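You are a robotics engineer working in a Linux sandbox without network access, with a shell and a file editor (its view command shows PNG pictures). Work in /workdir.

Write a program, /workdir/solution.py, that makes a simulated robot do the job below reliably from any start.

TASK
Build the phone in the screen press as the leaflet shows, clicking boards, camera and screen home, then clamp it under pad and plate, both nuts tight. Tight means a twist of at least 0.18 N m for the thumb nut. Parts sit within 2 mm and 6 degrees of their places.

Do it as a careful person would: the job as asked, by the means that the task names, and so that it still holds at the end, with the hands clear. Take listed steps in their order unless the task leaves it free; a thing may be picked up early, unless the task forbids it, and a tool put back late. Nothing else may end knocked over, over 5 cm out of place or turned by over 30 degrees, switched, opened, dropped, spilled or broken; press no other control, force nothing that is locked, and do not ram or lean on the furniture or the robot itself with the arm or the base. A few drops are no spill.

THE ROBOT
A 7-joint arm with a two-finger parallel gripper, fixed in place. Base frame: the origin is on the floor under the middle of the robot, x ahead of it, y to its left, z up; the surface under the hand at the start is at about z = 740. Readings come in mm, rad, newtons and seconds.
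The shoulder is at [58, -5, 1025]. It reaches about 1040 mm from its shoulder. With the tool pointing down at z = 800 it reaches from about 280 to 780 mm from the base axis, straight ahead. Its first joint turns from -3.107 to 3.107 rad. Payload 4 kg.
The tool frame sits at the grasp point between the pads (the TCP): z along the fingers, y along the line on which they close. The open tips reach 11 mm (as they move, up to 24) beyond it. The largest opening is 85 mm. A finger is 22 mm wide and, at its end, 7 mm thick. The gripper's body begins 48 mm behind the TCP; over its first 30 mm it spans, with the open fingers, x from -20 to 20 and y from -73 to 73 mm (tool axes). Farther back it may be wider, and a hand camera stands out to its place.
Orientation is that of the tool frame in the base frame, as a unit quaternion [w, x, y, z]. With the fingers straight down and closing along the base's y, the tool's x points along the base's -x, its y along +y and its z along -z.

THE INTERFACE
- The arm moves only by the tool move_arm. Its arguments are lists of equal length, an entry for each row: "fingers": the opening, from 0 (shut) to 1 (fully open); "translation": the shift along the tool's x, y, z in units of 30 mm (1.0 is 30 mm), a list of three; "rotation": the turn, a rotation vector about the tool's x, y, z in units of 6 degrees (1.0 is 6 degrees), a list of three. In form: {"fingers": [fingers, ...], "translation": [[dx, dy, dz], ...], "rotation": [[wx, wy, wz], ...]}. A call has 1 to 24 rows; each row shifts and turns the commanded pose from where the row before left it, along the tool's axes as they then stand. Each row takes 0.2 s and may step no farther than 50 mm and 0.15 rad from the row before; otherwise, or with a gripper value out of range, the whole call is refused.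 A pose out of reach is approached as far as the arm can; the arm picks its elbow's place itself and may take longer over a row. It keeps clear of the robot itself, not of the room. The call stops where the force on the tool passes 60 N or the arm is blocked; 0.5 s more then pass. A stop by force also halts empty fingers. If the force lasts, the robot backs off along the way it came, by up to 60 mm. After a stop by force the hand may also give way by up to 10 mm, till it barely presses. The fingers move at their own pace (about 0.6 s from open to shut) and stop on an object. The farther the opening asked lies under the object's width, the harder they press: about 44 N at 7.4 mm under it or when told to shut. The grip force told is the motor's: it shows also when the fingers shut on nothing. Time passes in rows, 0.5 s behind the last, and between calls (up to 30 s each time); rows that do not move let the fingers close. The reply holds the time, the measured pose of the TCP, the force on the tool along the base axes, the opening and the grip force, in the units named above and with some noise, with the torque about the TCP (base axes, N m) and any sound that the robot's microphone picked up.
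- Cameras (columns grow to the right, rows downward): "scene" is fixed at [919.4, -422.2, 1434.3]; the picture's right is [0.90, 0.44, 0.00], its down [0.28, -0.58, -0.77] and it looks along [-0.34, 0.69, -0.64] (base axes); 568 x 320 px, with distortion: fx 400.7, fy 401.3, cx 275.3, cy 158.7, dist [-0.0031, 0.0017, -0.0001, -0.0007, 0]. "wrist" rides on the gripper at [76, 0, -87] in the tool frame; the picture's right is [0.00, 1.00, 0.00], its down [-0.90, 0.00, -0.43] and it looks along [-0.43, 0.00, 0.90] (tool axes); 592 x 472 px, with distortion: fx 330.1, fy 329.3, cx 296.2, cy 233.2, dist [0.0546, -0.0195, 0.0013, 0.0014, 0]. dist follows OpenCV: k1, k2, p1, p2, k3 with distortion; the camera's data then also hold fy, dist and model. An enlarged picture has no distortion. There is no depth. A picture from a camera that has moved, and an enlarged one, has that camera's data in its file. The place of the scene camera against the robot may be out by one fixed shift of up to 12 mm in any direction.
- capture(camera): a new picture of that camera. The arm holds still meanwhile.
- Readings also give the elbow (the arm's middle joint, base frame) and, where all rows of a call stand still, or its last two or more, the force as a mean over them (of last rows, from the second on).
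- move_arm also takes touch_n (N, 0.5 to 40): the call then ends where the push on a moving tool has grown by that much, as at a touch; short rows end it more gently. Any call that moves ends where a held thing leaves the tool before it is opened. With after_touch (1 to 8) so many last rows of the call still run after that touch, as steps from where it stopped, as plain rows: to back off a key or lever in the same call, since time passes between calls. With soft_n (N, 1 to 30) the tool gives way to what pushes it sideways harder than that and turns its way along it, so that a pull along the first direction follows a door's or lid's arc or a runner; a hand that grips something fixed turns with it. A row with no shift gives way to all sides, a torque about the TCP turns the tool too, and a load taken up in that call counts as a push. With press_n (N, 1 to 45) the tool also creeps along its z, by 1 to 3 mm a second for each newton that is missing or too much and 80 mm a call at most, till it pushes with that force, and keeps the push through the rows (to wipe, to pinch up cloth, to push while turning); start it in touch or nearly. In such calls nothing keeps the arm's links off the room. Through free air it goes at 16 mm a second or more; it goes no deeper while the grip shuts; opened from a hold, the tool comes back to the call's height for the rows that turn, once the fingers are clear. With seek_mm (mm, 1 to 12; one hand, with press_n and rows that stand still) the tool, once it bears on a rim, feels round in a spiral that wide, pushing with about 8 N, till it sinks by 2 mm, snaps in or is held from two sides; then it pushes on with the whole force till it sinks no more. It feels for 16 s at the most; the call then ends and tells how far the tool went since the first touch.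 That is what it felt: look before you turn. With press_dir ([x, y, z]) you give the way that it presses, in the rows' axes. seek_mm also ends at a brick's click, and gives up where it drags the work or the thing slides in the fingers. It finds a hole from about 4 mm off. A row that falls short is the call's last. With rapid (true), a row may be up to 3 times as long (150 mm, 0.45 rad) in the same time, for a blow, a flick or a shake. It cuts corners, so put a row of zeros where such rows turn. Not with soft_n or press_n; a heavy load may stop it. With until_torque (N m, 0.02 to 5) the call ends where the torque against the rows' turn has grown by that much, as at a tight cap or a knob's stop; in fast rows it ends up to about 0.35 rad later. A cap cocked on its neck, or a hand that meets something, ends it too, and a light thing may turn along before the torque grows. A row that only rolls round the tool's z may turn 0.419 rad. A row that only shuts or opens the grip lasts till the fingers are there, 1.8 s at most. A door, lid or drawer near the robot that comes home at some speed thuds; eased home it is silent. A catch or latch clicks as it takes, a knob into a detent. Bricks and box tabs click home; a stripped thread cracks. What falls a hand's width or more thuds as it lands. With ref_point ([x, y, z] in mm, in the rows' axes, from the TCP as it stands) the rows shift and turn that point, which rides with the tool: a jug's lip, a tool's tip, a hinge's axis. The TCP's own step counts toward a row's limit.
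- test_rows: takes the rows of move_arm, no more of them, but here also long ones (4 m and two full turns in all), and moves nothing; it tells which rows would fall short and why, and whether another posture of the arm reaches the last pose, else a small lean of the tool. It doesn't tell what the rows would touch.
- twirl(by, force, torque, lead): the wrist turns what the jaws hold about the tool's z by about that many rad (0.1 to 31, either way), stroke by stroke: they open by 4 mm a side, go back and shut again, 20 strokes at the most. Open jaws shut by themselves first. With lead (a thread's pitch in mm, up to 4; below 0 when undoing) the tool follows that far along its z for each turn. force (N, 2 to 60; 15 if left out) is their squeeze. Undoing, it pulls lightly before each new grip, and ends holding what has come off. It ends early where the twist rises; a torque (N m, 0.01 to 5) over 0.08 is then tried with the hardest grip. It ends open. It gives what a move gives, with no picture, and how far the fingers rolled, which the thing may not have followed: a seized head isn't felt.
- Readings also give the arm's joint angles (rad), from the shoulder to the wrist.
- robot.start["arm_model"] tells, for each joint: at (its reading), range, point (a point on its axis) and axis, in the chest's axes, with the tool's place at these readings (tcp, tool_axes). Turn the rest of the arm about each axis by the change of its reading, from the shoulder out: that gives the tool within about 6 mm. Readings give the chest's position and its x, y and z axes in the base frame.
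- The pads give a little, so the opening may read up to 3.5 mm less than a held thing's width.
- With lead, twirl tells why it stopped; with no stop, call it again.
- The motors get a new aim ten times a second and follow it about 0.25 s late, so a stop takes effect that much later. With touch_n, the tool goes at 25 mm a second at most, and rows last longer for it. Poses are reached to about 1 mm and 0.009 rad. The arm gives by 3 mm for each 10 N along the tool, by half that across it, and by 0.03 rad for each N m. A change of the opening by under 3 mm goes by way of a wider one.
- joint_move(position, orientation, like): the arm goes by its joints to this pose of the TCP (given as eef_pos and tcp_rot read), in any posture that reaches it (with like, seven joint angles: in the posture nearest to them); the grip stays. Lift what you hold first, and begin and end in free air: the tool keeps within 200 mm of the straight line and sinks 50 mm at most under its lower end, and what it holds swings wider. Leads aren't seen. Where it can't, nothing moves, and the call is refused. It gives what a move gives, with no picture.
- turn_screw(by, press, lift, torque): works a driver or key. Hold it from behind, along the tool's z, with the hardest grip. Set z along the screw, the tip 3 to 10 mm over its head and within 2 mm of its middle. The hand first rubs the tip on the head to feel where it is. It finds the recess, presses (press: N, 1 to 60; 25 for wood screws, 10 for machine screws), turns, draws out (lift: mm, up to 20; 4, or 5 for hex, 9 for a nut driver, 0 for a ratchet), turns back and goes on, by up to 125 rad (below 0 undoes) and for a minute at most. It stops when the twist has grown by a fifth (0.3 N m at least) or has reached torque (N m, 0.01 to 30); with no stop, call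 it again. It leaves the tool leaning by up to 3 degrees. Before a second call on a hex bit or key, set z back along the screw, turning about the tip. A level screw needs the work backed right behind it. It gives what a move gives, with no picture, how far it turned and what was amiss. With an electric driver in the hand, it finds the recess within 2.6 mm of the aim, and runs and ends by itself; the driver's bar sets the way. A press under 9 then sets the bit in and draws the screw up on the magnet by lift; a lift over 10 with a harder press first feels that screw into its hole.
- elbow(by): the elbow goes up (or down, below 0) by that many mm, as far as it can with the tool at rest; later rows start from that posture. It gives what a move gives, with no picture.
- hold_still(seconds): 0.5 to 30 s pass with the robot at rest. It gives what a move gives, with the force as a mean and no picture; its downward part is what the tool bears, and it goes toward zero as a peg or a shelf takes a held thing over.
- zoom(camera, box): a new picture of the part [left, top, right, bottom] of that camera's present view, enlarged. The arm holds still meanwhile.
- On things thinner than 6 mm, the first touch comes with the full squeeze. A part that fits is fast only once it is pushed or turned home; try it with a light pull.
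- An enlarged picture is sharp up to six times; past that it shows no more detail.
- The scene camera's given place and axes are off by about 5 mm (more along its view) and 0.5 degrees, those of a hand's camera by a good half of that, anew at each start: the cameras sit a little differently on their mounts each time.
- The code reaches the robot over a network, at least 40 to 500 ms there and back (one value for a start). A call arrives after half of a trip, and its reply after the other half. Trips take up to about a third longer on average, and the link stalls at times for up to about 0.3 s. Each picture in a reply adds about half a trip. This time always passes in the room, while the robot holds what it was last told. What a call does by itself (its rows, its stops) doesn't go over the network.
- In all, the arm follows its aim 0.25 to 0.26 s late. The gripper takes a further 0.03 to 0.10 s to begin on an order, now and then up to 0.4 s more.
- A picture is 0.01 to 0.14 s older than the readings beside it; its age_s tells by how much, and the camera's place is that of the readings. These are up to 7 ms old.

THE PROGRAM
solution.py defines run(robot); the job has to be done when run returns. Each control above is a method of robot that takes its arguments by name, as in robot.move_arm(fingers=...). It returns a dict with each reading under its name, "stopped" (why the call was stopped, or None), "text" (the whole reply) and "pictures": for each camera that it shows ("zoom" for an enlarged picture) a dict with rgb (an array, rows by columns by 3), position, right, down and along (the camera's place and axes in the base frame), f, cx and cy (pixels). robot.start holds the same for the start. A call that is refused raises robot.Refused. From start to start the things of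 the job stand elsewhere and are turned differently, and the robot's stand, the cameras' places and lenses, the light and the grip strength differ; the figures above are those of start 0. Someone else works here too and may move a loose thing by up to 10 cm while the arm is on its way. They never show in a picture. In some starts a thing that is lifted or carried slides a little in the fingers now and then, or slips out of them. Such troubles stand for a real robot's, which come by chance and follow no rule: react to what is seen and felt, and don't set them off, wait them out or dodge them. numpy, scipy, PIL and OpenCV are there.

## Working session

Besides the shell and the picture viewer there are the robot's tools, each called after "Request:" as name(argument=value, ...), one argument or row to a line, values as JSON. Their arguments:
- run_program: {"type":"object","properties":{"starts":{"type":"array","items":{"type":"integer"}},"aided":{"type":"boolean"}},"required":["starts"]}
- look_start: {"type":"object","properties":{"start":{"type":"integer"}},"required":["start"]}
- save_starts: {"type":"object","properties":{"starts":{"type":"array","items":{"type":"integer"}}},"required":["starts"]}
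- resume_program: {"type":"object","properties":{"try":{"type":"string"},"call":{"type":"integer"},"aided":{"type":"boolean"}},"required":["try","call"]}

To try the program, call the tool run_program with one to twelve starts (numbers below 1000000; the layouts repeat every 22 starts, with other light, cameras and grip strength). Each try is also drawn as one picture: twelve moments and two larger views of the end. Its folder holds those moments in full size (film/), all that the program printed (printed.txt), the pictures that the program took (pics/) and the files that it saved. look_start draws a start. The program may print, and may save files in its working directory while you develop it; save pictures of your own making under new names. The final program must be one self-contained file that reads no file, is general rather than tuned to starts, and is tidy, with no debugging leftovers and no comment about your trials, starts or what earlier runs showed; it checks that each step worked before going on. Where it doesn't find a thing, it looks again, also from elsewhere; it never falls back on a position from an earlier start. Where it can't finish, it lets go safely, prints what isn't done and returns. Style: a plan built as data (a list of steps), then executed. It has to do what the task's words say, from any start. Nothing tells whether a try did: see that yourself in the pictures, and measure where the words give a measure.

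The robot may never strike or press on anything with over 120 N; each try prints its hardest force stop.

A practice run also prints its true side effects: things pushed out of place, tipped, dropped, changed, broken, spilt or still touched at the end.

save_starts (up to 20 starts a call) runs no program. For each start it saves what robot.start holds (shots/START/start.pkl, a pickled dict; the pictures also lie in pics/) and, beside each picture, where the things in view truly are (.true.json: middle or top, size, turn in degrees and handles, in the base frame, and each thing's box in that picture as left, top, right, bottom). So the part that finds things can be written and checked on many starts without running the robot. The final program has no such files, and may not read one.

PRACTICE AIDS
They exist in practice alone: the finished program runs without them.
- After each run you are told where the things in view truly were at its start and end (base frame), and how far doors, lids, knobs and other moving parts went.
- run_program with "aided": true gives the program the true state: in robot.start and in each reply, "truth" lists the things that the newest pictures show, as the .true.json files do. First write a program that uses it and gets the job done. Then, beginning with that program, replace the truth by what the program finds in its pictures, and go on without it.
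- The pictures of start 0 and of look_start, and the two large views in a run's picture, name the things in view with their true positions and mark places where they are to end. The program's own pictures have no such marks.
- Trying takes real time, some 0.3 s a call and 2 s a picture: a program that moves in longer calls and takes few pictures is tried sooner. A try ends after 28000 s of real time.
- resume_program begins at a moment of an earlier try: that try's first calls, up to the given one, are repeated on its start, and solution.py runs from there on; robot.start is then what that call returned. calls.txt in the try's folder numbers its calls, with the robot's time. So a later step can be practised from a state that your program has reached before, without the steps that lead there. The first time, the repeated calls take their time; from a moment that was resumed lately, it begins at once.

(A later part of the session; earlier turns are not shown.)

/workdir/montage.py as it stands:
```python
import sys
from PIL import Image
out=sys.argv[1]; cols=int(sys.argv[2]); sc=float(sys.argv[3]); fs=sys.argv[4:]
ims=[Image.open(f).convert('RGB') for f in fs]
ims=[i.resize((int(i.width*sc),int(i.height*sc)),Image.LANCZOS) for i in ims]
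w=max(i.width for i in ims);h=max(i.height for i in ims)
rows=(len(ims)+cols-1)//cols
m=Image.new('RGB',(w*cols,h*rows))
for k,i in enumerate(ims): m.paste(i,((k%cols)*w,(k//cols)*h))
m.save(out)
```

Request:
run_program(
  starts=[0],
  aided=true,
)

```text
start 0: the program ran to its end; ended at 36 s after 35 calls; force stops 0; side effects: none; picture: runs/004_start0/film.png
truly, at the start (base frame, mm): phone housing middle [537.0, 453.0, 749.0], turned -45.0 degrees; card reader middle [721.0, 7.0, 756.0], turned -45.0 degrees; loudspeaker middle [707.0, 99.0, 756.0], turned -45.0 degrees; vibration motor middle [742.0, 64.0, 756.0], turned -45.0 degrees; phone battery middle [438.0, 437.0, 758.0], turned 47.0 degrees; foam pad middle [902.0, 181.0, 749.0], turned 26.0 degrees; pressure plate middle [555.0, 180.0, 757.0], turned -45.0 degrees; main board middle [494.0, 354.0, 758.0], turned 127.0 degrees; charging board middle [651.0, 78.0, 756.0], turned -45.0 degrees; selfie camera middle [686.0, 42.0, 756.0], turned -45.0 degrees; new screen middle [475.0, 390.0, 753.0], turned -45.0 degrees; thumb nut middle [693.0, -53.0, 752.0], turned 141.0 degrees; thumb nut middle [672.0, 373.0, 754.0], turned -174.0 degrees; blue job board middle [619.0, 244.0, 746.0], turned -45.0 degrees; screen press middle [647.0, 272.0, 773.0], turned -45.0 degrees
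truly, at the end (base frame, mm): phone housing middle [537.0, 453.0, 749.0], turned -45.0 degrees; card reader middle [721.0, 7.0, 756.0], turned -45.0 degrees; loudspeaker middle [707.0, 99.0, 756.0], turned -45.0 degrees; vibration motor middle [742.0, 64.0, 756.0], turned -45.0 degrees; phone battery middle [438.0, 437.0, 758.0], turned 47.0 degrees; foam pad middle [902.0, 181.0, 749.0], turned 26.0 degrees; pressure plate middle [555.0, 180.0, 757.0], turned -45.0 degrees; main board middle [494.0, 354.0, 758.0], turned 127.0 degrees; charging board middle [651.0, 78.0, 756.0], turned -45.0 degrees; selfie camera middle [686.0, 42.0, 756.0], turned -45.0 degrees; new screen middle [475.0, 390.0, 753.0], turned -45.0 degrees; thumb nut middle [693.0, -53.0, 752.0], turned 141.0 degrees; thumb nut middle [672.0, 373.0, 754.0], turned -174.0 degrees; screen press middle [647.0, 272.0, 773.0], turned -45.0 degrees; blue job board middle [619.0, 244.0, 746.0], turned -45.0 degrees; screen leaflet middle [801.0, 499.0, 873.0], turned -42.0 degrees
, 773.0], 'size': [196.0, 96.0, 54.0], 'yaw': -45.0, 'tilt': 0, 'foot_top_z': [746.0, 800.0]}]
go [669.  294.  978.8] err [-51.82 -90.32   4.34] [  4.05  -9.86 -17.17] None [] 2.4 q [0.246, 1.119, -0.946, 0.394, 0.86, 2.042, 3.056]
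go [669.  294.  978.8] err [-52.02 -88.82   3.14] [  4.05  -9.86 -17.17] None [] 3.6 q [0.25, 1.121, -0.944, 0.389, 0.862, 2.042, 3.056]
time: 2.4
eef_pos: [617.2, 203.7, 983.1]
tcp_rot: [-0.123, -0.233, 0.963, -0.053]
contact_force: [0.2, -0.1, -0.7]
wrist_torque: [0.0, 0.0, 0.04]
finger_gap: 85.6
finger_force: 0.0
joint angles: [0.246, 1.119, -0.946, 0.394, 0.86, 2.042, 3.056]
elbow: [427.4, 84.4, 1212.4]
out of reach, approached as far as the arm can: row 5 (row 5: joint 6, 7 at its end (1 is at the shoulder); short by 28.0 mm and 0.087 rad)
joints allow a turn about the tool's z of: [6.283, 0.0]
chest position: [0.2, -0.0, 1024.8]
chest axes: [[1.0, 0.0, 0.0], [0.0, 1.0, 0.0], [0.0, 0.0, 1.0]]
taken
go [559.  475.  858.8] err [  49.98 -240.92  110.14] [  3.76  -8.84 -15.04] None [] 6.1 q [0.316, 1.155, -0.929, 0.344, 0.864, 2.054, 3.065]
go [559.  475.  858.8] err [  44.48 -222.12  100.04] [  3.59  -8.48 -14.09] None [] 7.3 q [0.356, 1.175, -0.92, 0.323, 0.864, 2.053, 3.061]
go [497.  412.  858.8] err [ 19.08 -33.72  19.34] [ 0.85 -1.93 -2.82] None [] 11.5 q [0.634, 1.319, -0.782, 0.243, 0.737, 2.058, 3.065]
go [497.  412.  858.8] err [ 12.98 -26.22  13.54] [ 0.88 -1.74 -2.33] None [] 13.6 q [0.646, 1.325, -0.782, 0.251, 0.731, 2.046, 3.056]
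go [717.   77.  858.8] err [-172.52  255.88   10.94] [ 1.21 -1.69 -1.92] None [] 16.5 q [0.494, 1.339, -1.14, 0.368, 1.061, 2.047, 3.06]
go [717.   77.  858.8] err [-162.22  237.88    9.84] [ 1.03 -1.77 -1.76] None [] 17.7 q [0.45, 1.346, -1.204, 0.4, 1.126, 2.051, 3.065]
go [577.  202.  938.8] err [-17.02  74.28 -46.46] [ 1.13 -1.82 -1.4 ] None [] 20.4 q [0.344, 1.286, -1.211, 0.536, 1.093, 2.049, 3.049]
go [577.  202.  938.8] err [-15.82  64.68 -41.16] [ 0.91 -1.74 -1.07] None [] 21.6 q [0.325, 1.274, -1.21, 0.555, 1.087, 2.053, 3.056]
[ 624.80627153  335.80627153 1060.62536609] [[-6.09217378e-01 -7.07106781e-01  3.58962653e-01]
 [-6.09217378e-01  7.07106781e-01  3.58962653e-01]
 [-5.07649852e-01 -2.77555756e-17 -8.61563479e-01]]
go [561.2 266.7 957.6] err [ -1.1  -0.3 -51.2] [0. 0. 0.] None [] 24.1 q [0.33, 1.253, -1.164, 0.548, 1.044, 2.054, 3.068]
go [ 624.8  335.8 1060.6] err [-1.31 -0.61 -1.13] [ 0.07 -0.18 -0.29] None [] 26.6 q [-0.152, 0.909, -1.475, 1.283, 1.105, 1.173, 2.758]
```

```bash
cd /workdir; ls runs/004_start0/pics | grep png | tr '\n' ' '; python3 montage.py v/a.png 3 1.0 runs/004_start0/pics/01[1-9]*.png runs/004_start0/pics/02*.png
```

```text
000_scene.png 000_wrist.png 003_wrist.png 004_zoom.png 008_wrist.png 009_zoom.png 013_wrist.png 014_zoom.png 018_wrist.png 019_zoom.png 022_wrist.png 023_zoom.png 027_wrist.png 028_zoom.png 029_zoom.png 030_zoom.png 031_zoom.png 033_zoom.png 034_zoom.png 035_zoom.png 036_zoom.png 037_zoom.png 038_zoom.png 039_zoom.png 040_zoom.png 
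```

View /workdir/v/a.png

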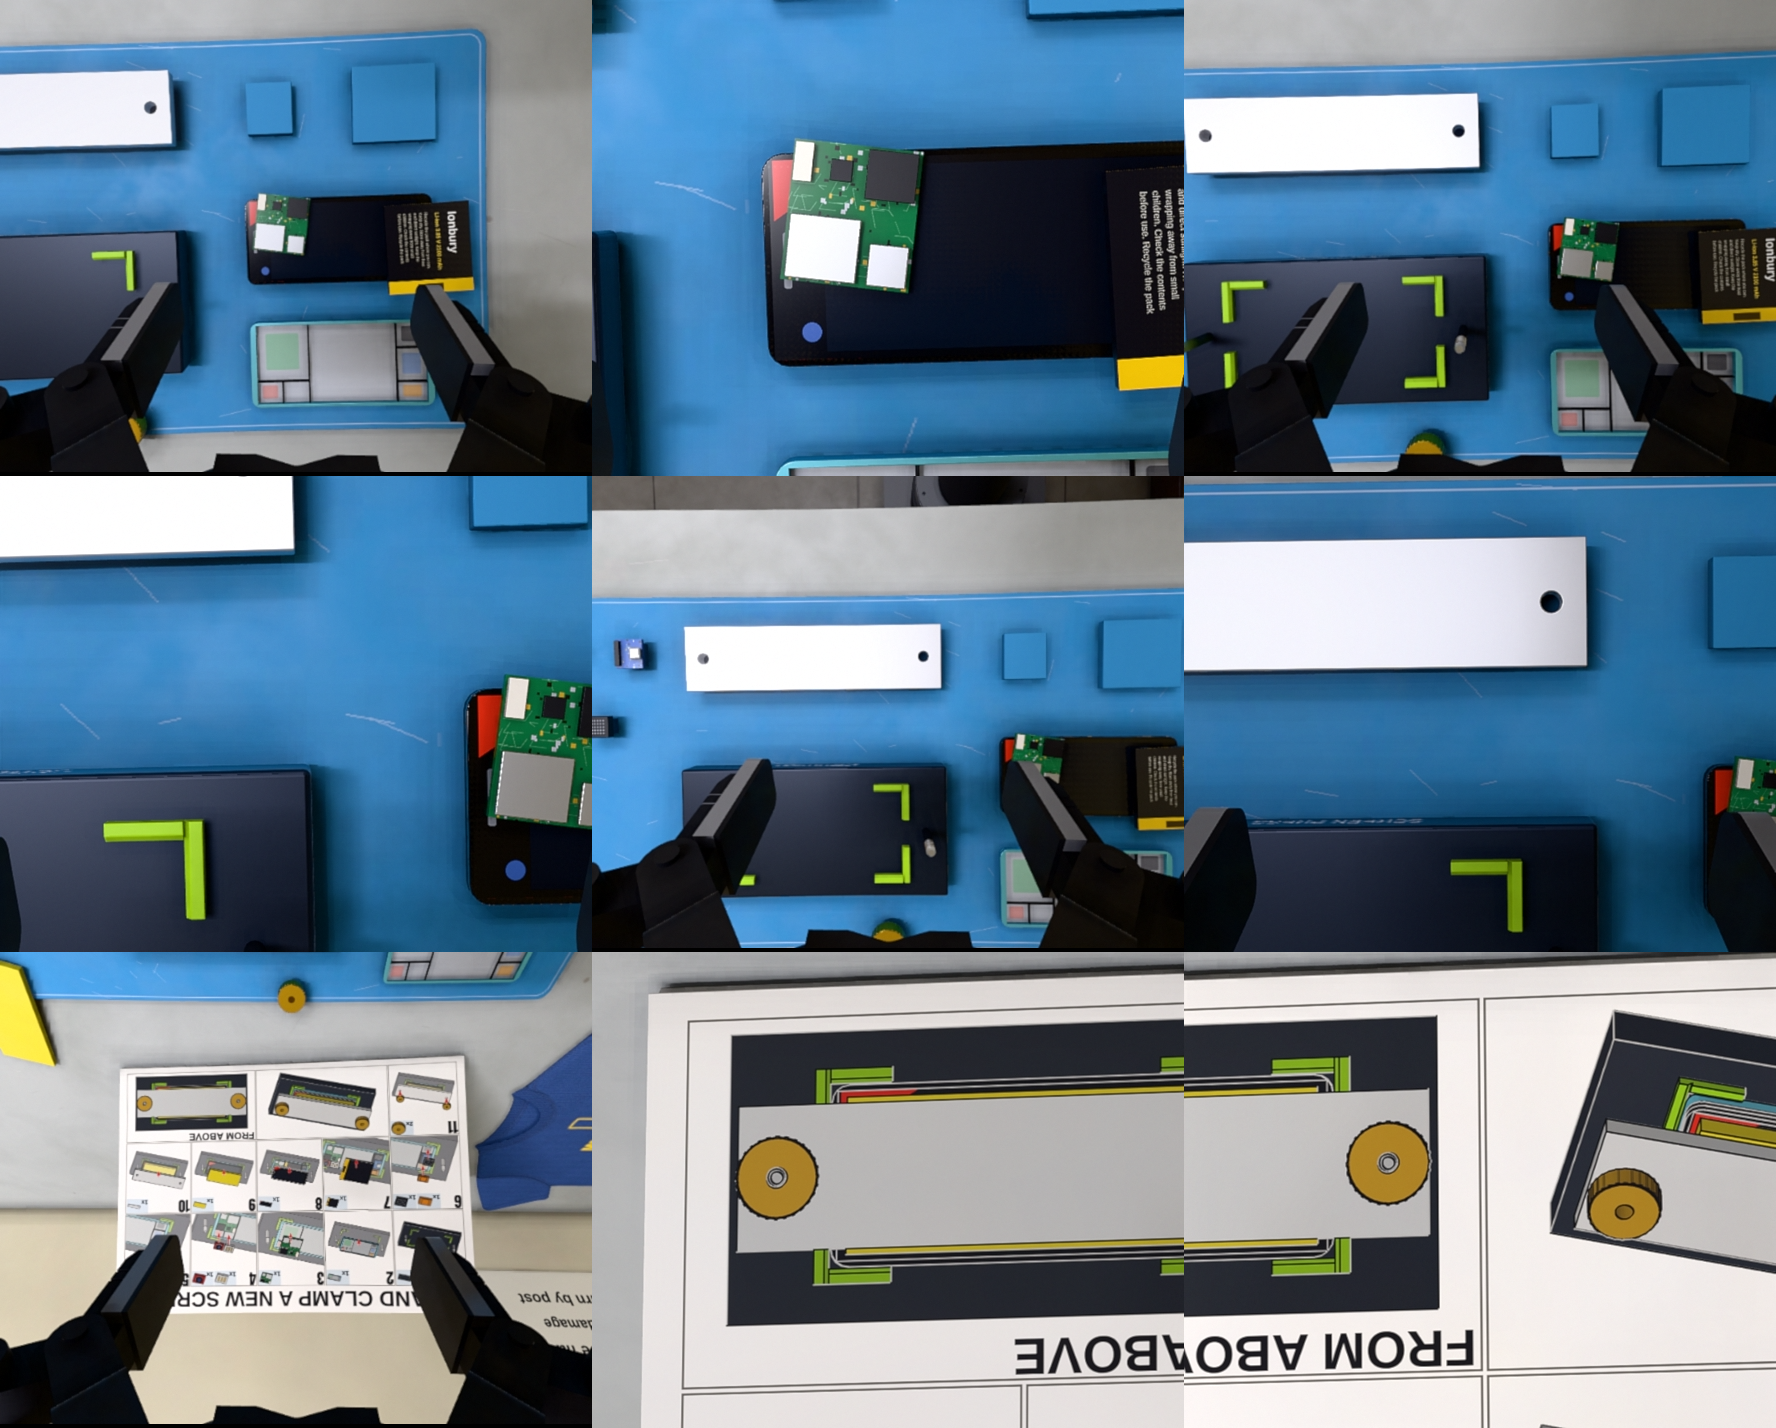

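```bash
cd /workdir; python3 - <<'EOF'
from PIL import Image
import glob
fs=[f'runs/004_start0/pics/0{n}_zoom.png' for n in (40,39,38,37,36,35,34,33)]
m=Image.new('RGB',(592*4,472*2))
for k,f in enumerate(fs): m.paste(Image.open(f).rotate(180),((k%4)*592,(k//4)*472))
m.resize((1900,757),Image.LANCZOS).save('v/a.png')
EOF
```

```text
(no output)
```

View /workdir/v/a.png

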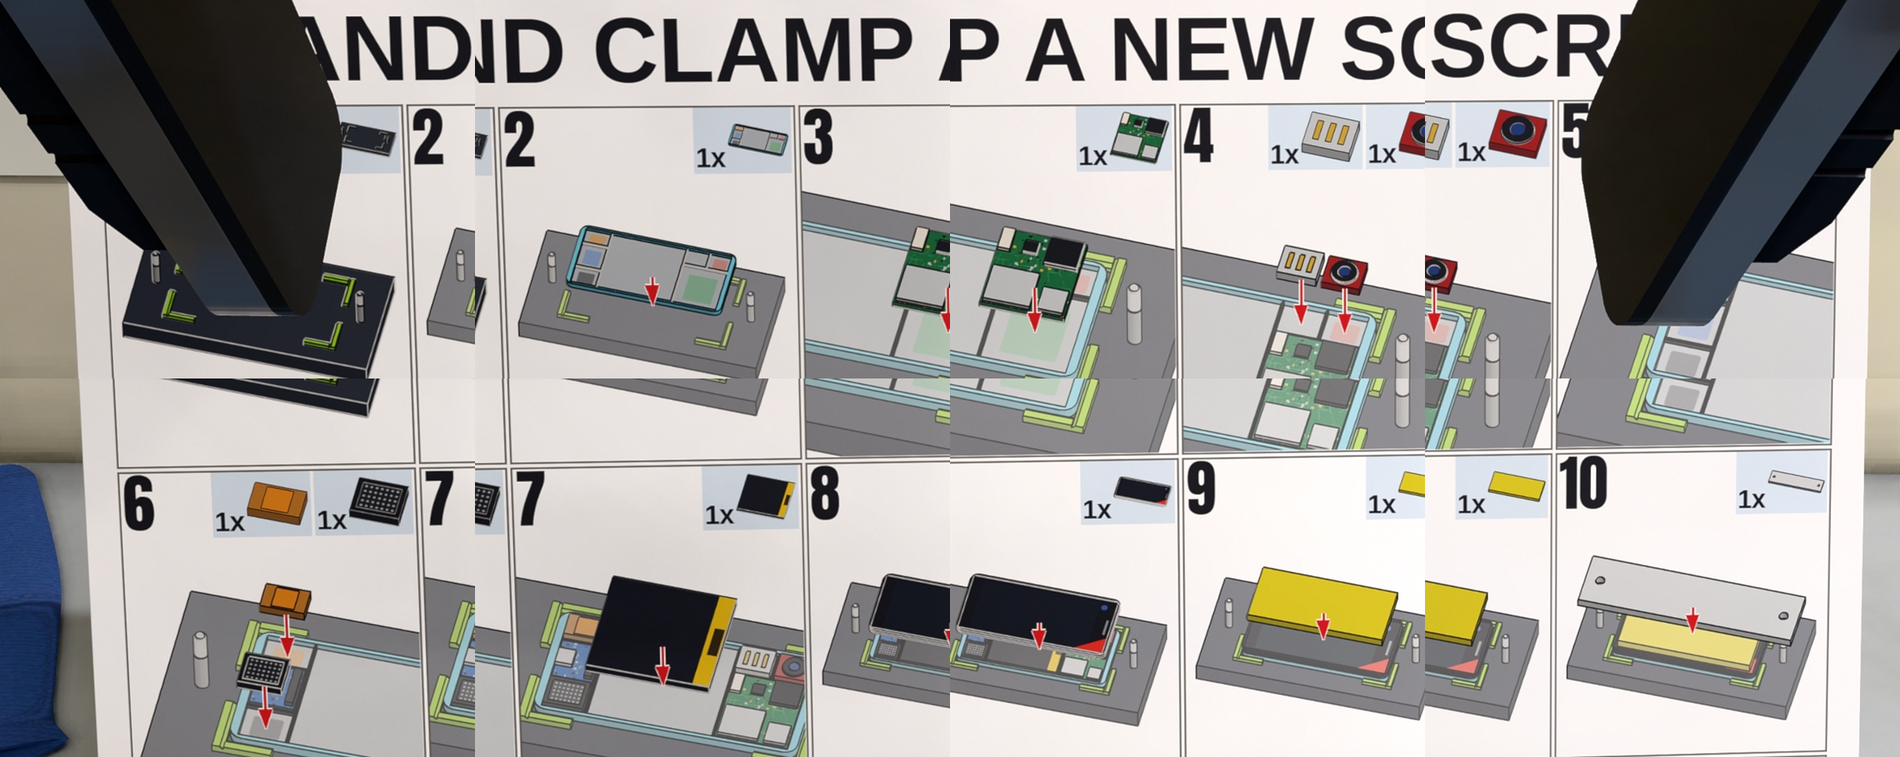

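```bash
cd /workdir; python3 - <<'EOF'
import pickle, numpy as np
from scipy.spatial.transform import Rotation as Rot
np.set_printoptions(precision=3,suppress=True,linewidth=150)
def fk(m,q):
    R=np.eye(3);t=np.zeros(3);pts=[];ax=[]
    for i in range(7):
        a=np.array(m['axis'][i]);a=a/np.linalg.norm(a);p=np.array(m['point'][i])
        pts.append(R@p+t);ax.append(R@a)
        Ri=Rot.from_rotvec(a*(q[i]-m['at'][i])).as_matrix()
        t=R@(p-Ri@p)+t;R=R@Ri
    return R@np.array(m['tcp'])+t,R@np.array(m['tool_axes']).T,np.array(pts),np.array(ax)
for s in range(10):
    st=pickle.load(open(f'shots/{s}/start.pkl','rb'));m=st['arm_model']
    p,R,pts,ax=fk(m,np.zeros(7))
    if s<2: print(p,R,pts,ax,sep='\n')
    print(s,st['chest position'],st['eef_pos'],st['tcp_rot'],st['joint angles'],st['finger_gap'])
    for c in ('scene','wrist'):
        P=st['pictures'][c]; print('   ',c,P['position'],P['along'],P['f'],P['cx'],P['cy'],P['fy'],P['dist'],P['rgb'].shape)
EOF
python3 montage.py v/a.png 3 1.0 shots/[1-9]/pics/000_scene.png; cat runs/004_start0/pics/014_zoom.json; cat runs/004_start0/pics/013_wrist.json
```

```text
[  59.944    1.276 1044.658]
[[-1. -0. -0.]
 [ 0. -1. -0.]
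 [-0. -0.  1.]]
[[  60.       0.    -128.4  ]
 [  59.958   -5.371    0.   ]
 [  59.982  -11.72   210.377]
 [  59.946   -5.326  420.767]
 [  59.977    1.006  629.267]
 [  59.911    1.167  735.158]
 [  59.958    1.293  902.658]]
[[ 0.  0.  1.]
 [-0.  1.  0.]
 [-0. -0. -1.]
 [-0.  1.  0.]
 [-0.  0. -1.]
 [-0.  1.  0.]
 [ 0.  0. -1.]]
0 [0.2, -0.0, 1024.8] [540.2, 59.8, 992.4] [0.0, 0.0, 1.0, 0.0] [-0.414, 0.634, -0.946, 1.415, 0.515, 1.353, 2.592] 85.6
    scene [ 919.4 -422.2 1434.3] [-0.339  0.688 -0.642] 400.7 275.3 158.7 401.3 [-0.003  0.002 -0.    -0.001  0.   ] (320, 568, 3)
    wrist [ 463.5   59.5 1079.2] [ 0.43   0.001 -0.903] 330.1 296.2 233.2 329.3 [ 0.055 -0.019  0.001  0.001  0.   ] (472, 592, 3)
[  60.049    1.402 1044.618]
[[-1.  0. -0.]
 [-0. -1.  0.]
 [-0.  0.  1.]]
[[  60.       0.    -128.4  ]
 [  59.964   -5.382    0.   ]
 [  59.975  -11.799  210.383]
 [  60.059   -5.385  420.743]
 [  59.948    0.952  629.153]
 [  60.015    1.157  735.118]
 [  60.051    1.366  902.518]]
[[ 0.  0.  1.]
 [-0.  1.  0.]
 [-0. -0. -1.]
 [-0.  1. -0.]
 [ 0. -0. -1.]
 [-0.  1. -0.]
 [ 0. -0. -1.]]
1 [0.1, 0.1, 1024.8] [475.7, 30.5, 1072.3] [0.0, 0.0, 1.0, 0.0] [-0.607, 0.421, -1.028, 1.45, 0.358, 1.47, 2.724] 85.4
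    scene [ 669.2 -571.4 1417.6] [-0.172  0.803 -0.571] 439.3 275.3 158.7 440.0 [-0.003  0.002 -0.    -0.001  0.   ] (320, 568, 3)
    wrist [ 398.8   30.8 1158.9] [ 0.431  0.001 -0.902] 330.1 296.2 233.2 329.3 [ 0.055 -0.019  0.001  0.001  0.   ] (472, 592, 3)
2 [0.1, 0.0, 1024.8] [227.1, 400.0, 1043.8] [0.0, 0.0, 1.0, 0.0] [1.166, 0.309, -0.009, 1.496, 0.003, 1.337, 1.967] 85.1
    scene [ 662.4 -391.3 1603.1] [-0.106  0.647 -0.755] 439.3 275.3 158.7 440.0 [-0.003  0.002 -0.    -0.001  0.   ] (320, 568, 3)
    wrist [ 150.   399.8 1130.2] [ 0.429 -0.001 -0.903] 330.1 296.2 233.2 329.3 [ 0.055 -0.019  0.001  0.001  0.   ] (472, 592, 3)
3 [-0.2, -0.0, 1024.8] [239.1, 392.7, 1066.1] [0.0, 0.0, 1.0, 0.0] [1.121, 0.293, -0.026, 1.443, 0.007, 1.405, 1.995] 85.3
    scene [ 492.8 -442.8 1373.2] [ 0.013  0.769 -0.639] 361.4 275.3 158.7 362.0 [-0.003  0.002 -0.    -0.001  0.   ] (320, 568, 3)
    wrist [ 163.1  392.2 1152.6] [ 0.431 -0.001 -0.902] 330.1 296.2 233.2 329.3 [ 0.055 -0.019  0.001  0.001  0.   ] (472, 592, 3)
4 [-0.0, -0.2, 1024.8] [451.3, 87.0, 1033.5] [0.0, 0.0, 1.0, 0.0] [-0.541, 0.443, -1.117, 1.597, 0.405, 1.356, 2.517] 85.1
    scene [ 306.7  165.3 1815. ] [ 0.175  0.141 -0.974] 435.5 275.3 158.7 436.2 [-0.003  0.002 -0.    -0.001  0.   ] (320, 568, 3)
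    wrist [ 375.    86.8 1120.3] [ 0.429 -0.002 -0.903] 330.1 296.2 233.2 329.3 [ 0.055 -0.019  0.001  0.001  0.   ] (472, 592, 3)
5 [-0.2, -0.1, 1024.9] [445.6, 311.2, 989.3] [0.0, 0.0, 1.0, 0.0] [0.562, 0.497, -0.185, 1.396, 0.093, 1.258, 2.388] 85.2
    scene [ 593.  -414.6 1348.8] [-0.108  0.84  -0.531] 439.3 275.3 158.7 440.0 [-0.003  0.002 -0.    -0.001  0.   ] (320, 568, 3)
    wrist [ 369.2  311.8 1076.1] [ 0.431 -0.    -0.902] 330.1 296.2 233.2 329.3 [ 0.055 -0.019  0.001  0.001  0.   ] (472, 592, 3)
6 [-0.2, 0.1, 1024.9] [170.5, 427.0, 1082.2] [0.0, 0.0, 1.0, 0.0] [1.326, 0.311, 0.017, 1.368, -0.005, 1.464, 1.833] 84.9
    scene [ 768.8 -482.2 1211.3] [-0.213  0.881 -0.422] 394.8 275.3 158.7 395.4 [-0.003  0.002 -0.    -0.001  0.   ] (320, 568, 3)
    wrist [  93.7  426.7 1168.8] [ 0.431 -0.001 -0.902] 330.1 296.2 233.2 329.3 [ 0.055 -0.019  0.001  0.001  0.   ] (472, 592, 3)
7 [-0.1, 0.0, 1024.8] [283.1, 331.8, 1021.6] [0.0, 0.0, 1.0, 0.0] [0.976, 0.246, 0.002, 1.655, 0.0, 1.241, 2.166] 85.3
    scene [ 427.2 -419.2 1323.5] [ 0.032  0.839 -0.544] 389.7 275.3 158.7 390.3 [-0.003  0.002 -0.    -0.001  0.   ] (320, 568, 3)
    wrist [ 206.3  331.6 1108.5] [ 0.43  -0.    -0.903] 330.1 296.2 233.2 329.3 [ 0.055 -0.019  0.001  0.001  0.   ] (472, 592, 3)
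8 [-0.1, -0.1, 1024.9] [472.7, 88.6, 1064.3] [0.0, 0.0, 1.0, 0.0] [-0.473, 0.452, -1.059, 1.456, 0.394, 1.461, 2.557] 85.1
    scene [ 865.5 -206.3 1494.2] [-0.443  0.554 -0.705] 432.9 275.3 158.7 433.6 [-0.003  0.002 -0.    -0.001  0.   ] (320, 568, 3)
    wrist [ 396.7   88.2 1150. ] [ 0.429 -0.001 -0.903] 330.1 296.2 233.2 329.3 [ 0.055 -0.019  0.001  0.001  0.   ] (472, 592, 3)
9 [-0.1, 0.0, 1024.7] [403.6, -273.7, 1098.2] [0.0, 0.0, 1.0, 0.0] [-0.363, 0.311, 0.454, 1.34, -0.134, 1.52, -2.339] 85.1
    scene [ 797.5 -547.3 1412.9] [-0.317  0.715 -0.623] 386.4 275.3 158.7 387.0 [-0.003  0.002 -0.    -0.001  0.   ] (320, 568, 3)
    wrist [ 326.9 -273.4 1184.8] [ 0.43  -0.    -0.903] 330.1 296.2 233.2 329.3 [ 0.055 -0.019  0.001  0.001  0.   ] (472, 592, 3)
{"position": [483.2, 362.6, 982.4], "right": [-0.6788, 0.7342, -0.0116], "down": [0.7336, 0.6788, 0.0329], "along": [0.032, 0.0139, -0.9994], "f": 819.7, "cx": 296.8, "cy": 238.8, "age_s": 0.053}{"position": [483.2, 362.6, 982.3], "right": [-0.6788, 0.7342, -0.0115], "down": [0.7336, 0.6788, 0.0327], "along": [0.0319, 0.0138, -0.9994], "f": 330.1, "cx": 296.2, "cy": 233.2, "fy": 329.3, "dist": [0.0546, -0.0195, 0.0013, 0.0014, 0], "model": "radial", "age_s": 0.033}
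```

View /workdir/v/a.png

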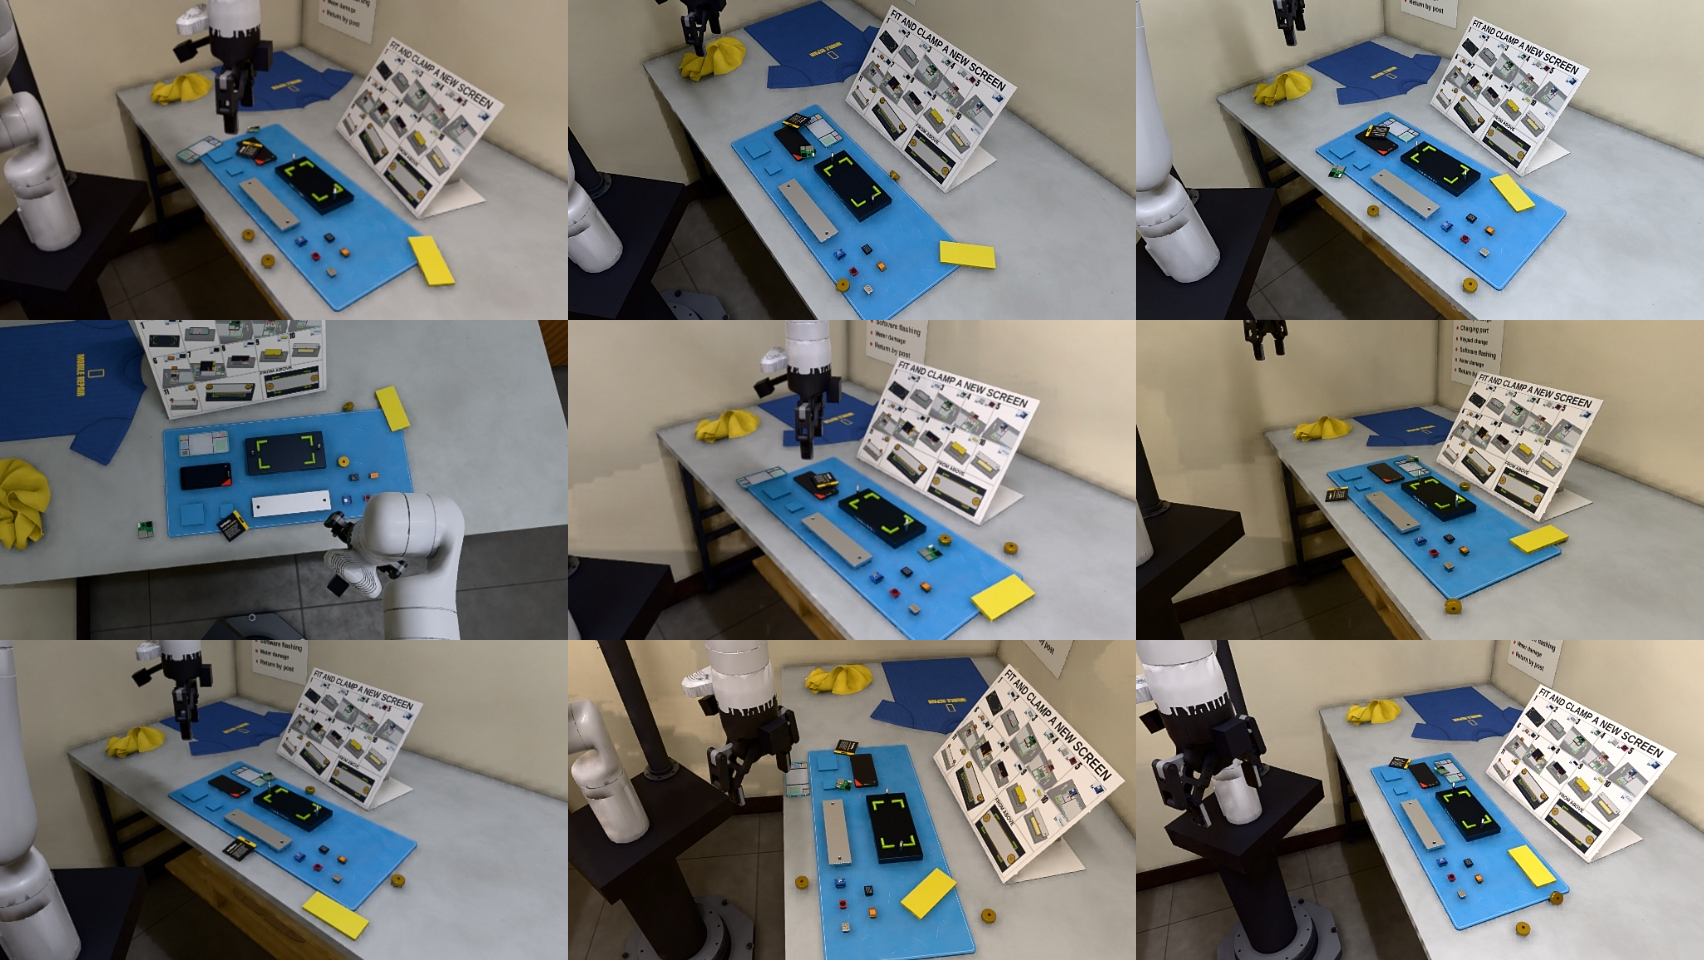

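```bash
cd /workdir; cat > base_explore.py <<'EOF'
import numpy as np, time, pickle, math
from scipy.spatial.transform import Rotation as Rot
np.set_printoptions(precision=2,suppress=True,linewidth=170)
def quat2R(q): return Rot.from_quat([q[1],q[2],q[3],q[0]]).as_matrix()
def R2quat(R):
    q=Rot.from_matrix(R).as_quat(); return [float(q[3]),float(q[0]),float(q[1]),float(q[2])]
def Rz(d): return Rot.from_euler('z',d,degrees=True).as_matrix()
def Ry(d): return Rot.from_euler('y',d,degrees=True).as_matrix()
def Rx(d): return Rot.from_euler('x',d,degrees=True).as_matrix()
DOWN=np.diag([-1.,1,-1])
def down(yaw): return Rz(yaw)@DOWN
def split(p,R):
    z=R[:,2]; ax=np.cross([0,0,-1.],z); n=np.linalg.norm(ax)
    sw=ax/n*math.atan2(n,-z[2]) if n>1e-9 else np.zeros(3)
    Y=Rot.from_rotvec(-sw).as_matrix()@R@DOWN
    yaw=math.degrees(math.atan2(Y[1,0],Y[0,0])); w=p-309.5*z
    az=math.degrees(math.atan2(w[1],w[0]-60))
    return sw,az-(az-yaw)%360
class Arm:
    def __init__(s,robot):
        s.r=robot; s.take(robot.start); s.g=1.0; s.cp,s.cR=s.p,s.R
    def take(s,o):
        s.o=o
        if 'eef_pos' in o:
            s.p=np.array(o['eef_pos'],float); s.R=quat2R(o['tcp_rot'])
        return o
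    def go(s,p,R=None,g=None,step=45,astep=0.14,hold=0,cmd=False,**kw):
        p0,R0=(s.cp,s.cR) if cmd else (s.p,s.R)
        p=np.array(p,float); R=s.cR if R is None else R
        if g is not None: s.g=g
        s0,y0=split(p0,R0); s1,y1=split(p,R)
        n=max(1,int(math.ceil(max(np.linalg.norm(p-p0)/step,math.hypot(math.radians(y1-y0),np.linalg.norm(s1-s0))/astep))))
        T=[];W=[];Rc=R0
        for i in range(1,n+1):
            u=i/n; Rn=Rot.from_rotvec(s0+(s1-s0)*u).as_matrix()@down(y0+(y1-y0)*u)
            T.append((Rc.T@(p-p0)/n/30).tolist());W.append((np.degrees(Rot.from_matrix(Rc.T@Rn).as_rotvec())/6).tolist());Rc=Rn
        for i in range(hold): T.append([0,0,0]);W.append([0,0,0])
        t0=time.time()
        for i in range(0,len(T),24):
            o=s.take(s.r.move_arm(fingers=[s.g]*len(T[i:i+24]),translation=T[i:i+24],rotation=W[i:i+24],**kw))
            if o['stopped']: break
        s.cp,s.cR=p,R
        print('go',p,'err',(s.p-p),np.degrees(Rot.from_matrix(s.R@R.T).as_rotvec()),o['stopped'],o['time'],'q',np.array(o['joint angles']),'F',o['contact_force'],'gap',o['finger_gap'],[k for k in o if 'reach' in k or 'sound' in k])
        return o
EOF
cat base_explore.py > solution.py; cat >> solution.py <<'EOF'
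def run(robot):
    a=Arm(robot); log=[]
    def cap():
        o=robot.capture(camera='wrist'); o['tool']=(a.p,a.R); log.append(o); return o
    def zoom(c,k):
        P=log[0]['pictures']['wrist']
        q=a.R.T@(np.array(c)-a.p)-[76,0,-87]
        Ct=np.array([[0,1,0],[-0.9027,0,-0.4302],[-0.4302,0,0.9027]]); q=Ct@q
        u,v=296+330*q[0]/q[2],233+330*q[1]/q[2]
        o=robot.zoom(camera='wrist',box=[int(u-296/k),int(v-236/k),int(u+296/k),int(v+236/k)]); o['tool']=(a.p,a.R); log.append(o); return o
    def view(c,h,yaw,tilt):
        R=down(yaw)@Ry(tilt)
        al=R@Ry(-25.5+6)@np.array([0,0,1.])
        al=R@Ry(-25.5-4)@np.array([0,0,1.])
        p=np.array(c)-al*h-R@np.array([76,0,-87])
        o=a.go(p,R,hold=1)
        return o
    a.go([500,150,950],down(-135))
    o=a.take(robot.joint_move(position=[500,150,950],orientation=R2quat(down(-135)),like=[0.3,0.6,0,1.4,0,1.1,0.5]))
    print(o['text']); cap()
    for i in range(3): a.go(a.p,a.R)
    for i in range(3): a.go([500,150,950],down(-135))
    for i in range(3): a.go([500,150,950],down(-135),cmd=True)
    a.go([520,150,950],down(-135),cmd=True); a.go([500,150,950],down(-135),cmd=True)
    for c,h,k in (([647,272,765],260,1.4),([537,453,750],200,2),([475,390,755],200,2),([690,58,756],200,2)):
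        for yaw,tilt in ((-135,29),(-45,0),(-135,0),(-225,0)):
            view(c,h,yaw,tilt); cap(); zoom(c,k)
            if c[0]==537 and (tilt or yaw==-135):
                zoom([537+30,453-30,750],4); zoom([537-30,453+30,750],4)
            if c[0]==475 and (tilt or yaw==-135):
                zoom([494,354,758],4); zoom([438,437,758],4)
            if c[0]==690 and (tilt or yaw==-135):
                for cc in ([721,7,756],[707,99,756],[742,64,756],[651,78,756],[686,42,756]): zoom(cc,6)
    for c in ([672,373,754],[693,-53,752]):
        for yaw,tilt in ((-135,29),(-45,0)):
            view(c,180,yaw,tilt); zoom(c,4)
    view([555,180,757],260,-135,29); cap()
    view([555,180,757],260,-45,0); cap()
    for o in log: o.pop('truth',None)
    pickle.dump(log,open('log.pkl','wb'))
EOF
```

```text
(no output)
```

Request:
run_program(
  starts=[0],
)

```text
start 0: the program ran to its end; ended at 135 s after 92 calls; force stops 0; side effects: none; picture: runs/005_start0/film.png
truly, at the start (base frame, mm): phone housing middle [537.0, 453.0, 749.0], turned -45.0 degrees; card reader middle [721.0, 7.0, 756.0], turned -45.0 degrees; loudspeaker middle [707.0, 99.0, 756.0], turned -45.0 degrees; vibration motor middle [742.0, 64.0, 756.0], turned -45.0 degrees; phone battery middle [438.0, 437.0, 758.0], turned 47.0 degrees; foam pad middle [902.0, 181.0, 749.0], turned 26.0 degrees; pressure plate middle [555.0, 180.0, 757.0], turned -45.0 degrees; main board middle [494.0, 354.0, 758.0], turned 127.0 degrees; charging board middle [651.0, 78.0, 756.0], turned -45.0 degrees; selfie camera middle [686.0, 42.0, 756.0], turned -45.0 degrees; new screen middle [475.0, 390.0, 753.0], turned -45.0 degrees; thumb nut middle [693.0, -53.0, 752.0], turned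 141.0 degrees; thumb nut middle [672.0, 373.0, 754.0], turned -174.0 degrees; blue job board middle [619.0, 244.0, 746.0], turned -45.0 degrees; screen press middle [647.0, 272.0, 773.0], turned -45.0 degrees
truly, at the end (base frame, mm): phone housing middle [537.0, 453.0, 749.0], turned -45.0 degrees; card reader middle [721.0, 7.0, 756.0], turned -45.0 degrees; loudspeaker middle [707.0, 99.0, 756.0], turned -45.0 degrees; vibration motor middle [742.0, 64.0, 756.0], turned -45.0 degrees; phone battery middle [438.0, 437.0, 758.0], turned 47.0 degrees; foam pad middle [902.0, 181.0, 749.0], turned 26.0 degrees; pressure plate middle [555.0, 180.0, 757.0], turned -45.0 degrees; main board middle [494.0, 354.0, 758.0], turned 127.0 degrees; charging board middle [651.0, 78.0, 756.0], turned -45.0 degrees; selfie camera middle [686.0, 42.0, 756.0], turned -45.0 degrees; new screen middle [475.0, 390.0, 753.0], turned -45.0 degrees; thumb nut middle [693.0, -53.0, 752.0], turned 141.0 degrees; thumb nut middle [672.0, 373.0, 754.0], turned -174.0 degrees; blue job board middle [619.0, 244.0, 746.0], turned -45.0 degrees; screen press middle [647.0, 272.0, 773.0], turned -45.0 degrees; screen leaflet middle [801.0, 499.0, 873.0], turned -42.0 degrees
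go [552.9  468.9  837.07] err [ 0.    0.2  -0.27] [0.21 0.09 0.13] None 52.8 q [ 0.64  1.13 -0.42  0.69  0.39  1.37 -0.12] F [-0.6, -0.1, -0.1] gap 85.6 []
go [552.9  437.1  837.07] err [-0.2   0.3   0.73] [-0.09 -0.21 -0.18] None 59.1 q [ 0.68  1.03 -0.14  0.86  0.13  1.26 -1.58] F [-0.9, 0.0, 0.7] gap 85.6 []
go [459.06 374.06 842.05] err [ 0.84 -0.46 -0.15] [-0.13  0.12 -0.08] None 64.1 q [ 0.62  0.58 -0.16  1.99  0.75  0.09 -0.68] F [-0.3, 0.3, 0.1] gap 85.6 []
go [459.1  405.9  842.07] err [-1.8   0.4  -0.27] [0.   0.   0.23] None 70.3 q [ 0.36  1.   -0.93  1.31  0.8   1.22  1.03] F [0.5, -0.2, 0.5] gap 85.6 []
go [490.9  405.9  842.07] err [ 1.   -0.2   0.43] [ 0.    0.   -0.18] None 75.1 q [ 0.48  0.93 -0.57  1.2   0.5   1.14 -0.29] F [0.1, 0.0, 0.7] gap 85.6 []
go [490.9  374.1  842.07] err [0.5  0.2  0.23] [-0.04 -0.11  0.08] None 81.4 q [ 0.6   0.82 -0.22  1.31  0.19  1.03 -1.63] F [0.1, 0.6, 1.0] gap 85.6 []
go [674.06  42.06 843.05] err [ 0.64 -0.06 -0.55] [-0.13 -0.03  0.16] None 86.3 q [-0.62  0.97 -0.91  1.57  0.62  0.56  0.43] F [0.2, 1.7, -0.1] gap 85.6 []
go [674.1   73.9  843.07] err [-1.4   0.   -0.57] [ 0.15  0.06 -0.18] None 94.7 q [-0.27  1.13 -1.04  1.07  0.92  1.37  1.74] F [0.4, 0.1, 0.2] gap 85.6 []
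go [705.9   73.9  843.07] err [0.9  0.1  0.33] [0.02 0.26 0.18] None 99.6 q [-0.14  1.11 -0.78  0.87  0.7   1.36  0.35] F [1.0, 0.4, 0.5] gap 85.6 []
go [705.9   42.1  843.07] err [-0.6  -0.1   0.43] [-0.09 -0.21 -0.18] None 107.9 q [-0.12  1.03 -0.5   0.92  0.45  1.27 -1.08] F [-0.2, 0.9, -0.6] gap 85.6 []
go [655.93 356.93 821.06] err [0.27 0.57 0.94] [-0.    0.02  0.08] None 113.0 q [ 0.09  0.99 -0.74  1.43  0.94  0.52 -0.36] F [0.3, -0.5, -0.2] gap 85.6 []
go [663.06 381.94 823.66] err [-0.16 -0.94 -0.86] [ 0.09  0.21 -0.18] None 117.3 q [ 0.44  1.35 -0.98  0.36  0.94  1.59  1.62] F [0.3, -0.3, 0.2] gap 85.6 []
go [676.93 -69.07 819.06] err [0.57 0.97 0.54] [-0.06 -0.12  0.04] None 121.8 q [-0.85  1.14 -1.09  1.47  0.78  0.72  0.55] F [0.0, 0.3, 0.0] gap 85.6 []
go [684.06 -44.06 821.66] err [ 0.54  0.06 -0.96] [ 0.36 -0.03 -0.03] None 126.1 q [-0.47  1.22 -1.15  1.04  1.05  1.41  1.9 ] F [1.2, -0.2, -0.8] gap 85.6 []
go [539.43 164.43 904.05] err [ 0.17 -1.13 -1.55] [-0.21  0.09 -0.21] None 130.3 q [-0.53  0.65 -1.01  1.98  0.8   0.41 -0.14] F [-0.3, -0.2, -0.4] gap 85.6 []
go [518.21 216.79 896.29] err [-0.21  1.21 -0.09] [-0.11  0.04  0.33] None 134.5 q [-0.16  0.96 -1.24  1.49  0.92  1.35  1.21] F [1.2, -0.4, 0.0] gap 85.6 []
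```

```bash
cd /workdir; cat runs/005_start0/printed.txt; ls runs/005_start0
```

```text
go [500. 150. 950.] err [-0.3  0.2  0.6] [ 0.11  0.04 -0.23] None 4.2 q [ 0.1   0.48 -0.34  1.58  0.17  1.11  0.3 ] F [0.3, -0.2, -0.5] gap 85.6 []
time: 5.9
eef_pos: [499.9, 149.8, 949.6]
tcp_rot: [-0.001, 0.924, 0.383, 0.001]
contact_force: [0.5, -0.4, -0.3]
wrist_torque: [-0.01, -0.02, 0.02]
finger_gap: 85.6
finger_force: 0.2
joint angles: [0.211, 0.464, -0.168, 1.587, 0.082, 1.098, 0.387]
elbow: [240.4, 31.5, 1401.2]
chest position: [0.2, -0.0, 1024.8]
chest axes: [[1.0, 0.0, 0.0], [0.0, 1.0, 0.0], [0.0, 0.0, 1.0]]
go [499.9 149.8 949.6] err [ 0.   0.1 -0.1] [0. 0. 0.] None 7.7 q [ 0.21  0.46 -0.17  1.58  0.08  1.1   0.39] F [-0.1, 0.1, 0.4] gap 85.6 []
go [499.9 149.9 949.5] err [0.  0.  0.1] [0. 0. 0.] None 9.0 q [ 0.21  0.46 -0.17  1.58  0.08  1.1   0.39] F [-0.1, -0.4, -0.8] gap 85.6 []
go [499.9 149.9 949.6] err [0. 0. 0.] [0. 0. 0.] None 10.2 q [ 0.21  0.46 -0.17  1.58  0.08  1.1   0.39] F [0.3, 0.2, -0.2] gap 85.6 []
go [500. 150. 950.] err [-0.1 -0.1 -0.4] [ 0.15 -0.06  0.03] None 11.4 q [ 0.21  0.46 -0.17  1.58  0.08  1.1   0.39] F [-0.4, 0.4, -0.1] gap 85.6 []
go [500. 150. 950.] err [0.2 0.9 0.7] [-0.3   0.12 -0.08] None 12.6 q [ 0.22  0.47 -0.17  1.58  0.09  1.11  0.38] F [0.1, 0.2, -0.1] gap 85.6 []
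go [500. 150. 950.] err [-0.1 -0.6  0.4] [-0.3   0.12 -0.08] None 13.8 q [ 0.21  0.47 -0.17  1.58  0.09  1.11  0.38] F [-0.1, -0.5, 0.1] gap 85.6 []
go [500. 150. 950.] err [-0.1 -0.5  0.4] [-0.3   0.12 -0.08] None 15.0 q [ 0.21  0.47 -0.17  1.58  0.09  1.11  0.38] F [-0.3, 0.2, 0.4] gap 85.6 []
go [500. 150. 950.] err [-0.1 -0.5  0.4] [-0.3   0.12 -0.08] None 16.3 q [ 0.21  0.47 -0.17  1.58  0.09  1.11  0.38] F [-0.8, -0.9, 0.9] gap 85.6 []
go [500. 150. 950.] err [-0.1 -0.5  0.4] [-0.3   0.12 -0.08] None 17.4 q [ 0.21  0.47 -0.17  1.58  0.09  1.11  0.38] F [0.0, 0.3, 0.5] gap 85.6 []
go [520. 150. 950.] err [-0.7 -1.2 -0.4] [-0.19  0.17 -0.08] None 18.6 q [ 0.21  0.51 -0.16  1.51  0.09  1.13  0.39] F [0.2, 0.0, -0.2] gap 85.6 []
go [500. 150. 950.] err [ 0.6 -0.4  0.2] [-0.41  0.08  0.03] None 19.8 q [ 0.22  0.47 -0.17  1.58  0.09  1.11  0.38] F [0.6, 0.9, -0.7] gap 85.6 []
go [631.43 256.43 912.05] err [-0.43  0.97  0.65] [ 0.23 -0.24  0.07] None 21.9 q [ 0.11  0.63 -0.32  1.61 -0.08  0.46  0.53] F [0.2, -0.6, -0.1] gap 85.6 []
go [610.21 308.79 904.29] err [-1.01 -0.79 -0.59] [-0.02  0.26 -0.03] None 26.9 q [ 0.32  0.94 -0.5   0.92  0.4   1.37  1.64] F [0.2, -0.2, -0.7] gap 85.6 []
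go [683.79 308.79 904.29] err [ 0.61 -0.19  1.71] [ 0.04 -0.11 -0.33] None 31.8 q [ 0.42  1.15 -0.19  0.39  0.17  1.61  0.28] F [0.1, -0.1, -0.2] gap 85.6 []
go [683.79 235.21 904.29] err [0.51 0.29 0.11] [ 0.21 -0.09  0.44] None 36.7 q [ 0.37  1.    0.03  0.69 -0.03  1.45 -1.12] F [-1.1, -0.2, -0.3] gap 85.6 []
go [521.06 437.06 837.05] err [0.34 0.84 0.35] [-0.26  0.22 -0.24] None 41.7 q [ 0.64  0.73 -0.17  1.68  0.39  0.25 -0.31] F [0.0, 0.4, -0.2] gap 85.6 []
go [521.1  468.9  837.07] err [-0.3  -0.7  -0.37] [ 0.21 -0.09  0.08] None 47.9 q [ 0.56  1.11 -0.69  0.86  0.62  1.33  1.28] F [0.2, -0.4, -0.2] gap 85.6 []
go [552.9  468.9  837.07] err [ 0.    0.2  -0.27] [0.21 0.09 0.13] None 52.8 q [ 0.64  1.13 -0.42  0.69  0.39  1.37 -0.12] F [-0.6, -0.1, -0.1] gap 85.6 []
go [552.9  437.1  837.07] err [-0.2   0.3   0.73] [-0.09 -0.21 -0.18] None 59.1 q [ 0.68  1.03 -0.14  0.86  0.13  1.26 -1.58] F [-0.9, 0.0, 0.7] gap 85.6 []
go [459.06 374.06 842.05] err [ 0.84 -0.46 -0.15] [-0.13  0.12 -0.08] None 64.1 q [ 0.62  0.58 -0.16  1.99  0.75  0.09 -0.68] F [-0.3, 0.3, 0.1] gap 85.6 []
go [459.1  405.9  842.07] err [-1.8   0.4  -0.27] [0.   0.   0.23] None 70.3 q [ 0.36  1.   -0.93  1.31  0.8   1.22  1.03] F [0.5, -0.2, 0.5] gap 85.6 []
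go [490.9  405.9  842.07] err [ 1.   -0.2   0.43] [ 0.    0.   -0.18] None 75.1 q [ 0.48  0.93 -0.57  1.2   0.5   1.14 -0.29] F [0.1, 0.0, 0.7] gap 85.6 []
go [490.9  374.1  842.07] err [0.5  0.2  0.23] [-0.04 -0.11  0.08] None 81.4 q [ 0.6   0.82 -0.22  1.31  0.19  1.03 -1.63] F [0.1, 0.6, 1.0] gap 85.6 []
go [674.06  42.06 843.05] err [ 0.64 -0.06 -0.55] [-0.13 -0.03  0.16] None 86.3 q [-0.62  0.97 -0.91  1.57  0.62  0.56  0.43] F [0.2, 1.7, -0.1] gap 85.6 []
go [674.1   73.9  843.07] err [-1.4   0.   -0.57] [ 0.15  0.06 -0.18] None 94.7 q [-0.27  1.13 -1.04  1.07  0.92  1.37  1.74] F [0.4, 0.1, 0.2] gap 85.6 []
go [705.9   73.9  843.07] err [0.9  0.1  0.33] [0.02 0.26 0.18] None 99.6 q [-0.14  1.11 -0.78  0.87  0.7   1.36  0.35] F [1.0, 0.4, 0.5] gap 85.6 []
go [705.9   42.1  843.07] err [-0.6  -0.1   0.43] [-0.09 -0.21 -0.18] None 107.9 q [-0.12  1.03 -0.5   0.92  0.45  1.27 -1.08] F [-0.2, 0.9, -0.6] gap 85.6 []
go [655.93 356.93 821.06] err [0.27 0.57 0.94] [-0.    0.02  0.08] None 113.0 q [ 0.09  0.99 -0.74  1.43  0.94  0.52 -0.36] F [0.3, -0.5, -0.2] gap 85.6 []
go [663.06 381.94 823.66] err [-0.16 -0.94 -0.86] [ 0.09  0.21 -0.18] None 117.3 q [ 0.44  1.35 -0.98  0.36  0.94  1.59  1.62] F [0.3, -0.3, 0.2] gap 85.6 []
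go [676.93 -69.07 819.06] err [0.57 0.97 0.54] [-0.06 -0.12  0.04] None 121.8 q [-0.85  1.14 -1.09  1.47  0.78  0.72  0.55] F [0.0, 0.3, 0.0] gap 85.6 []
go [684.06 -44.06 821.66] err [ 0.54  0.06 -0.96] [ 0.36 -0.03 -0.03] None 126.1 q [-0.47  1.22 -1.15  1.04  1.05  1.41  1.9 ] F [1.2, -0.2, -0.8] gap 85.6 []
go [539.43 164.43 904.05] err [ 0.17 -1.13 -1.55] [-0.21  0.09 -0.21] None 130.3 q [-0.53  0.65 -1.01  1.98  0.8   0.41 -0.14] F [-0.3, -0.2, -0.4] gap 85.6 []
go [518.21 216.79 896.29] err [-0.21  1.21 -0.09] [-0.11  0.04  0.33] None 134.5 q [-0.16  0.96 -1.24  1.49  0.92  1.35  1.21] F [1.2, -0.4, 0.0] gap 85.6 []
calls.txt
film
film.png
log.pkl
pics
printed.txt
solution.py
```

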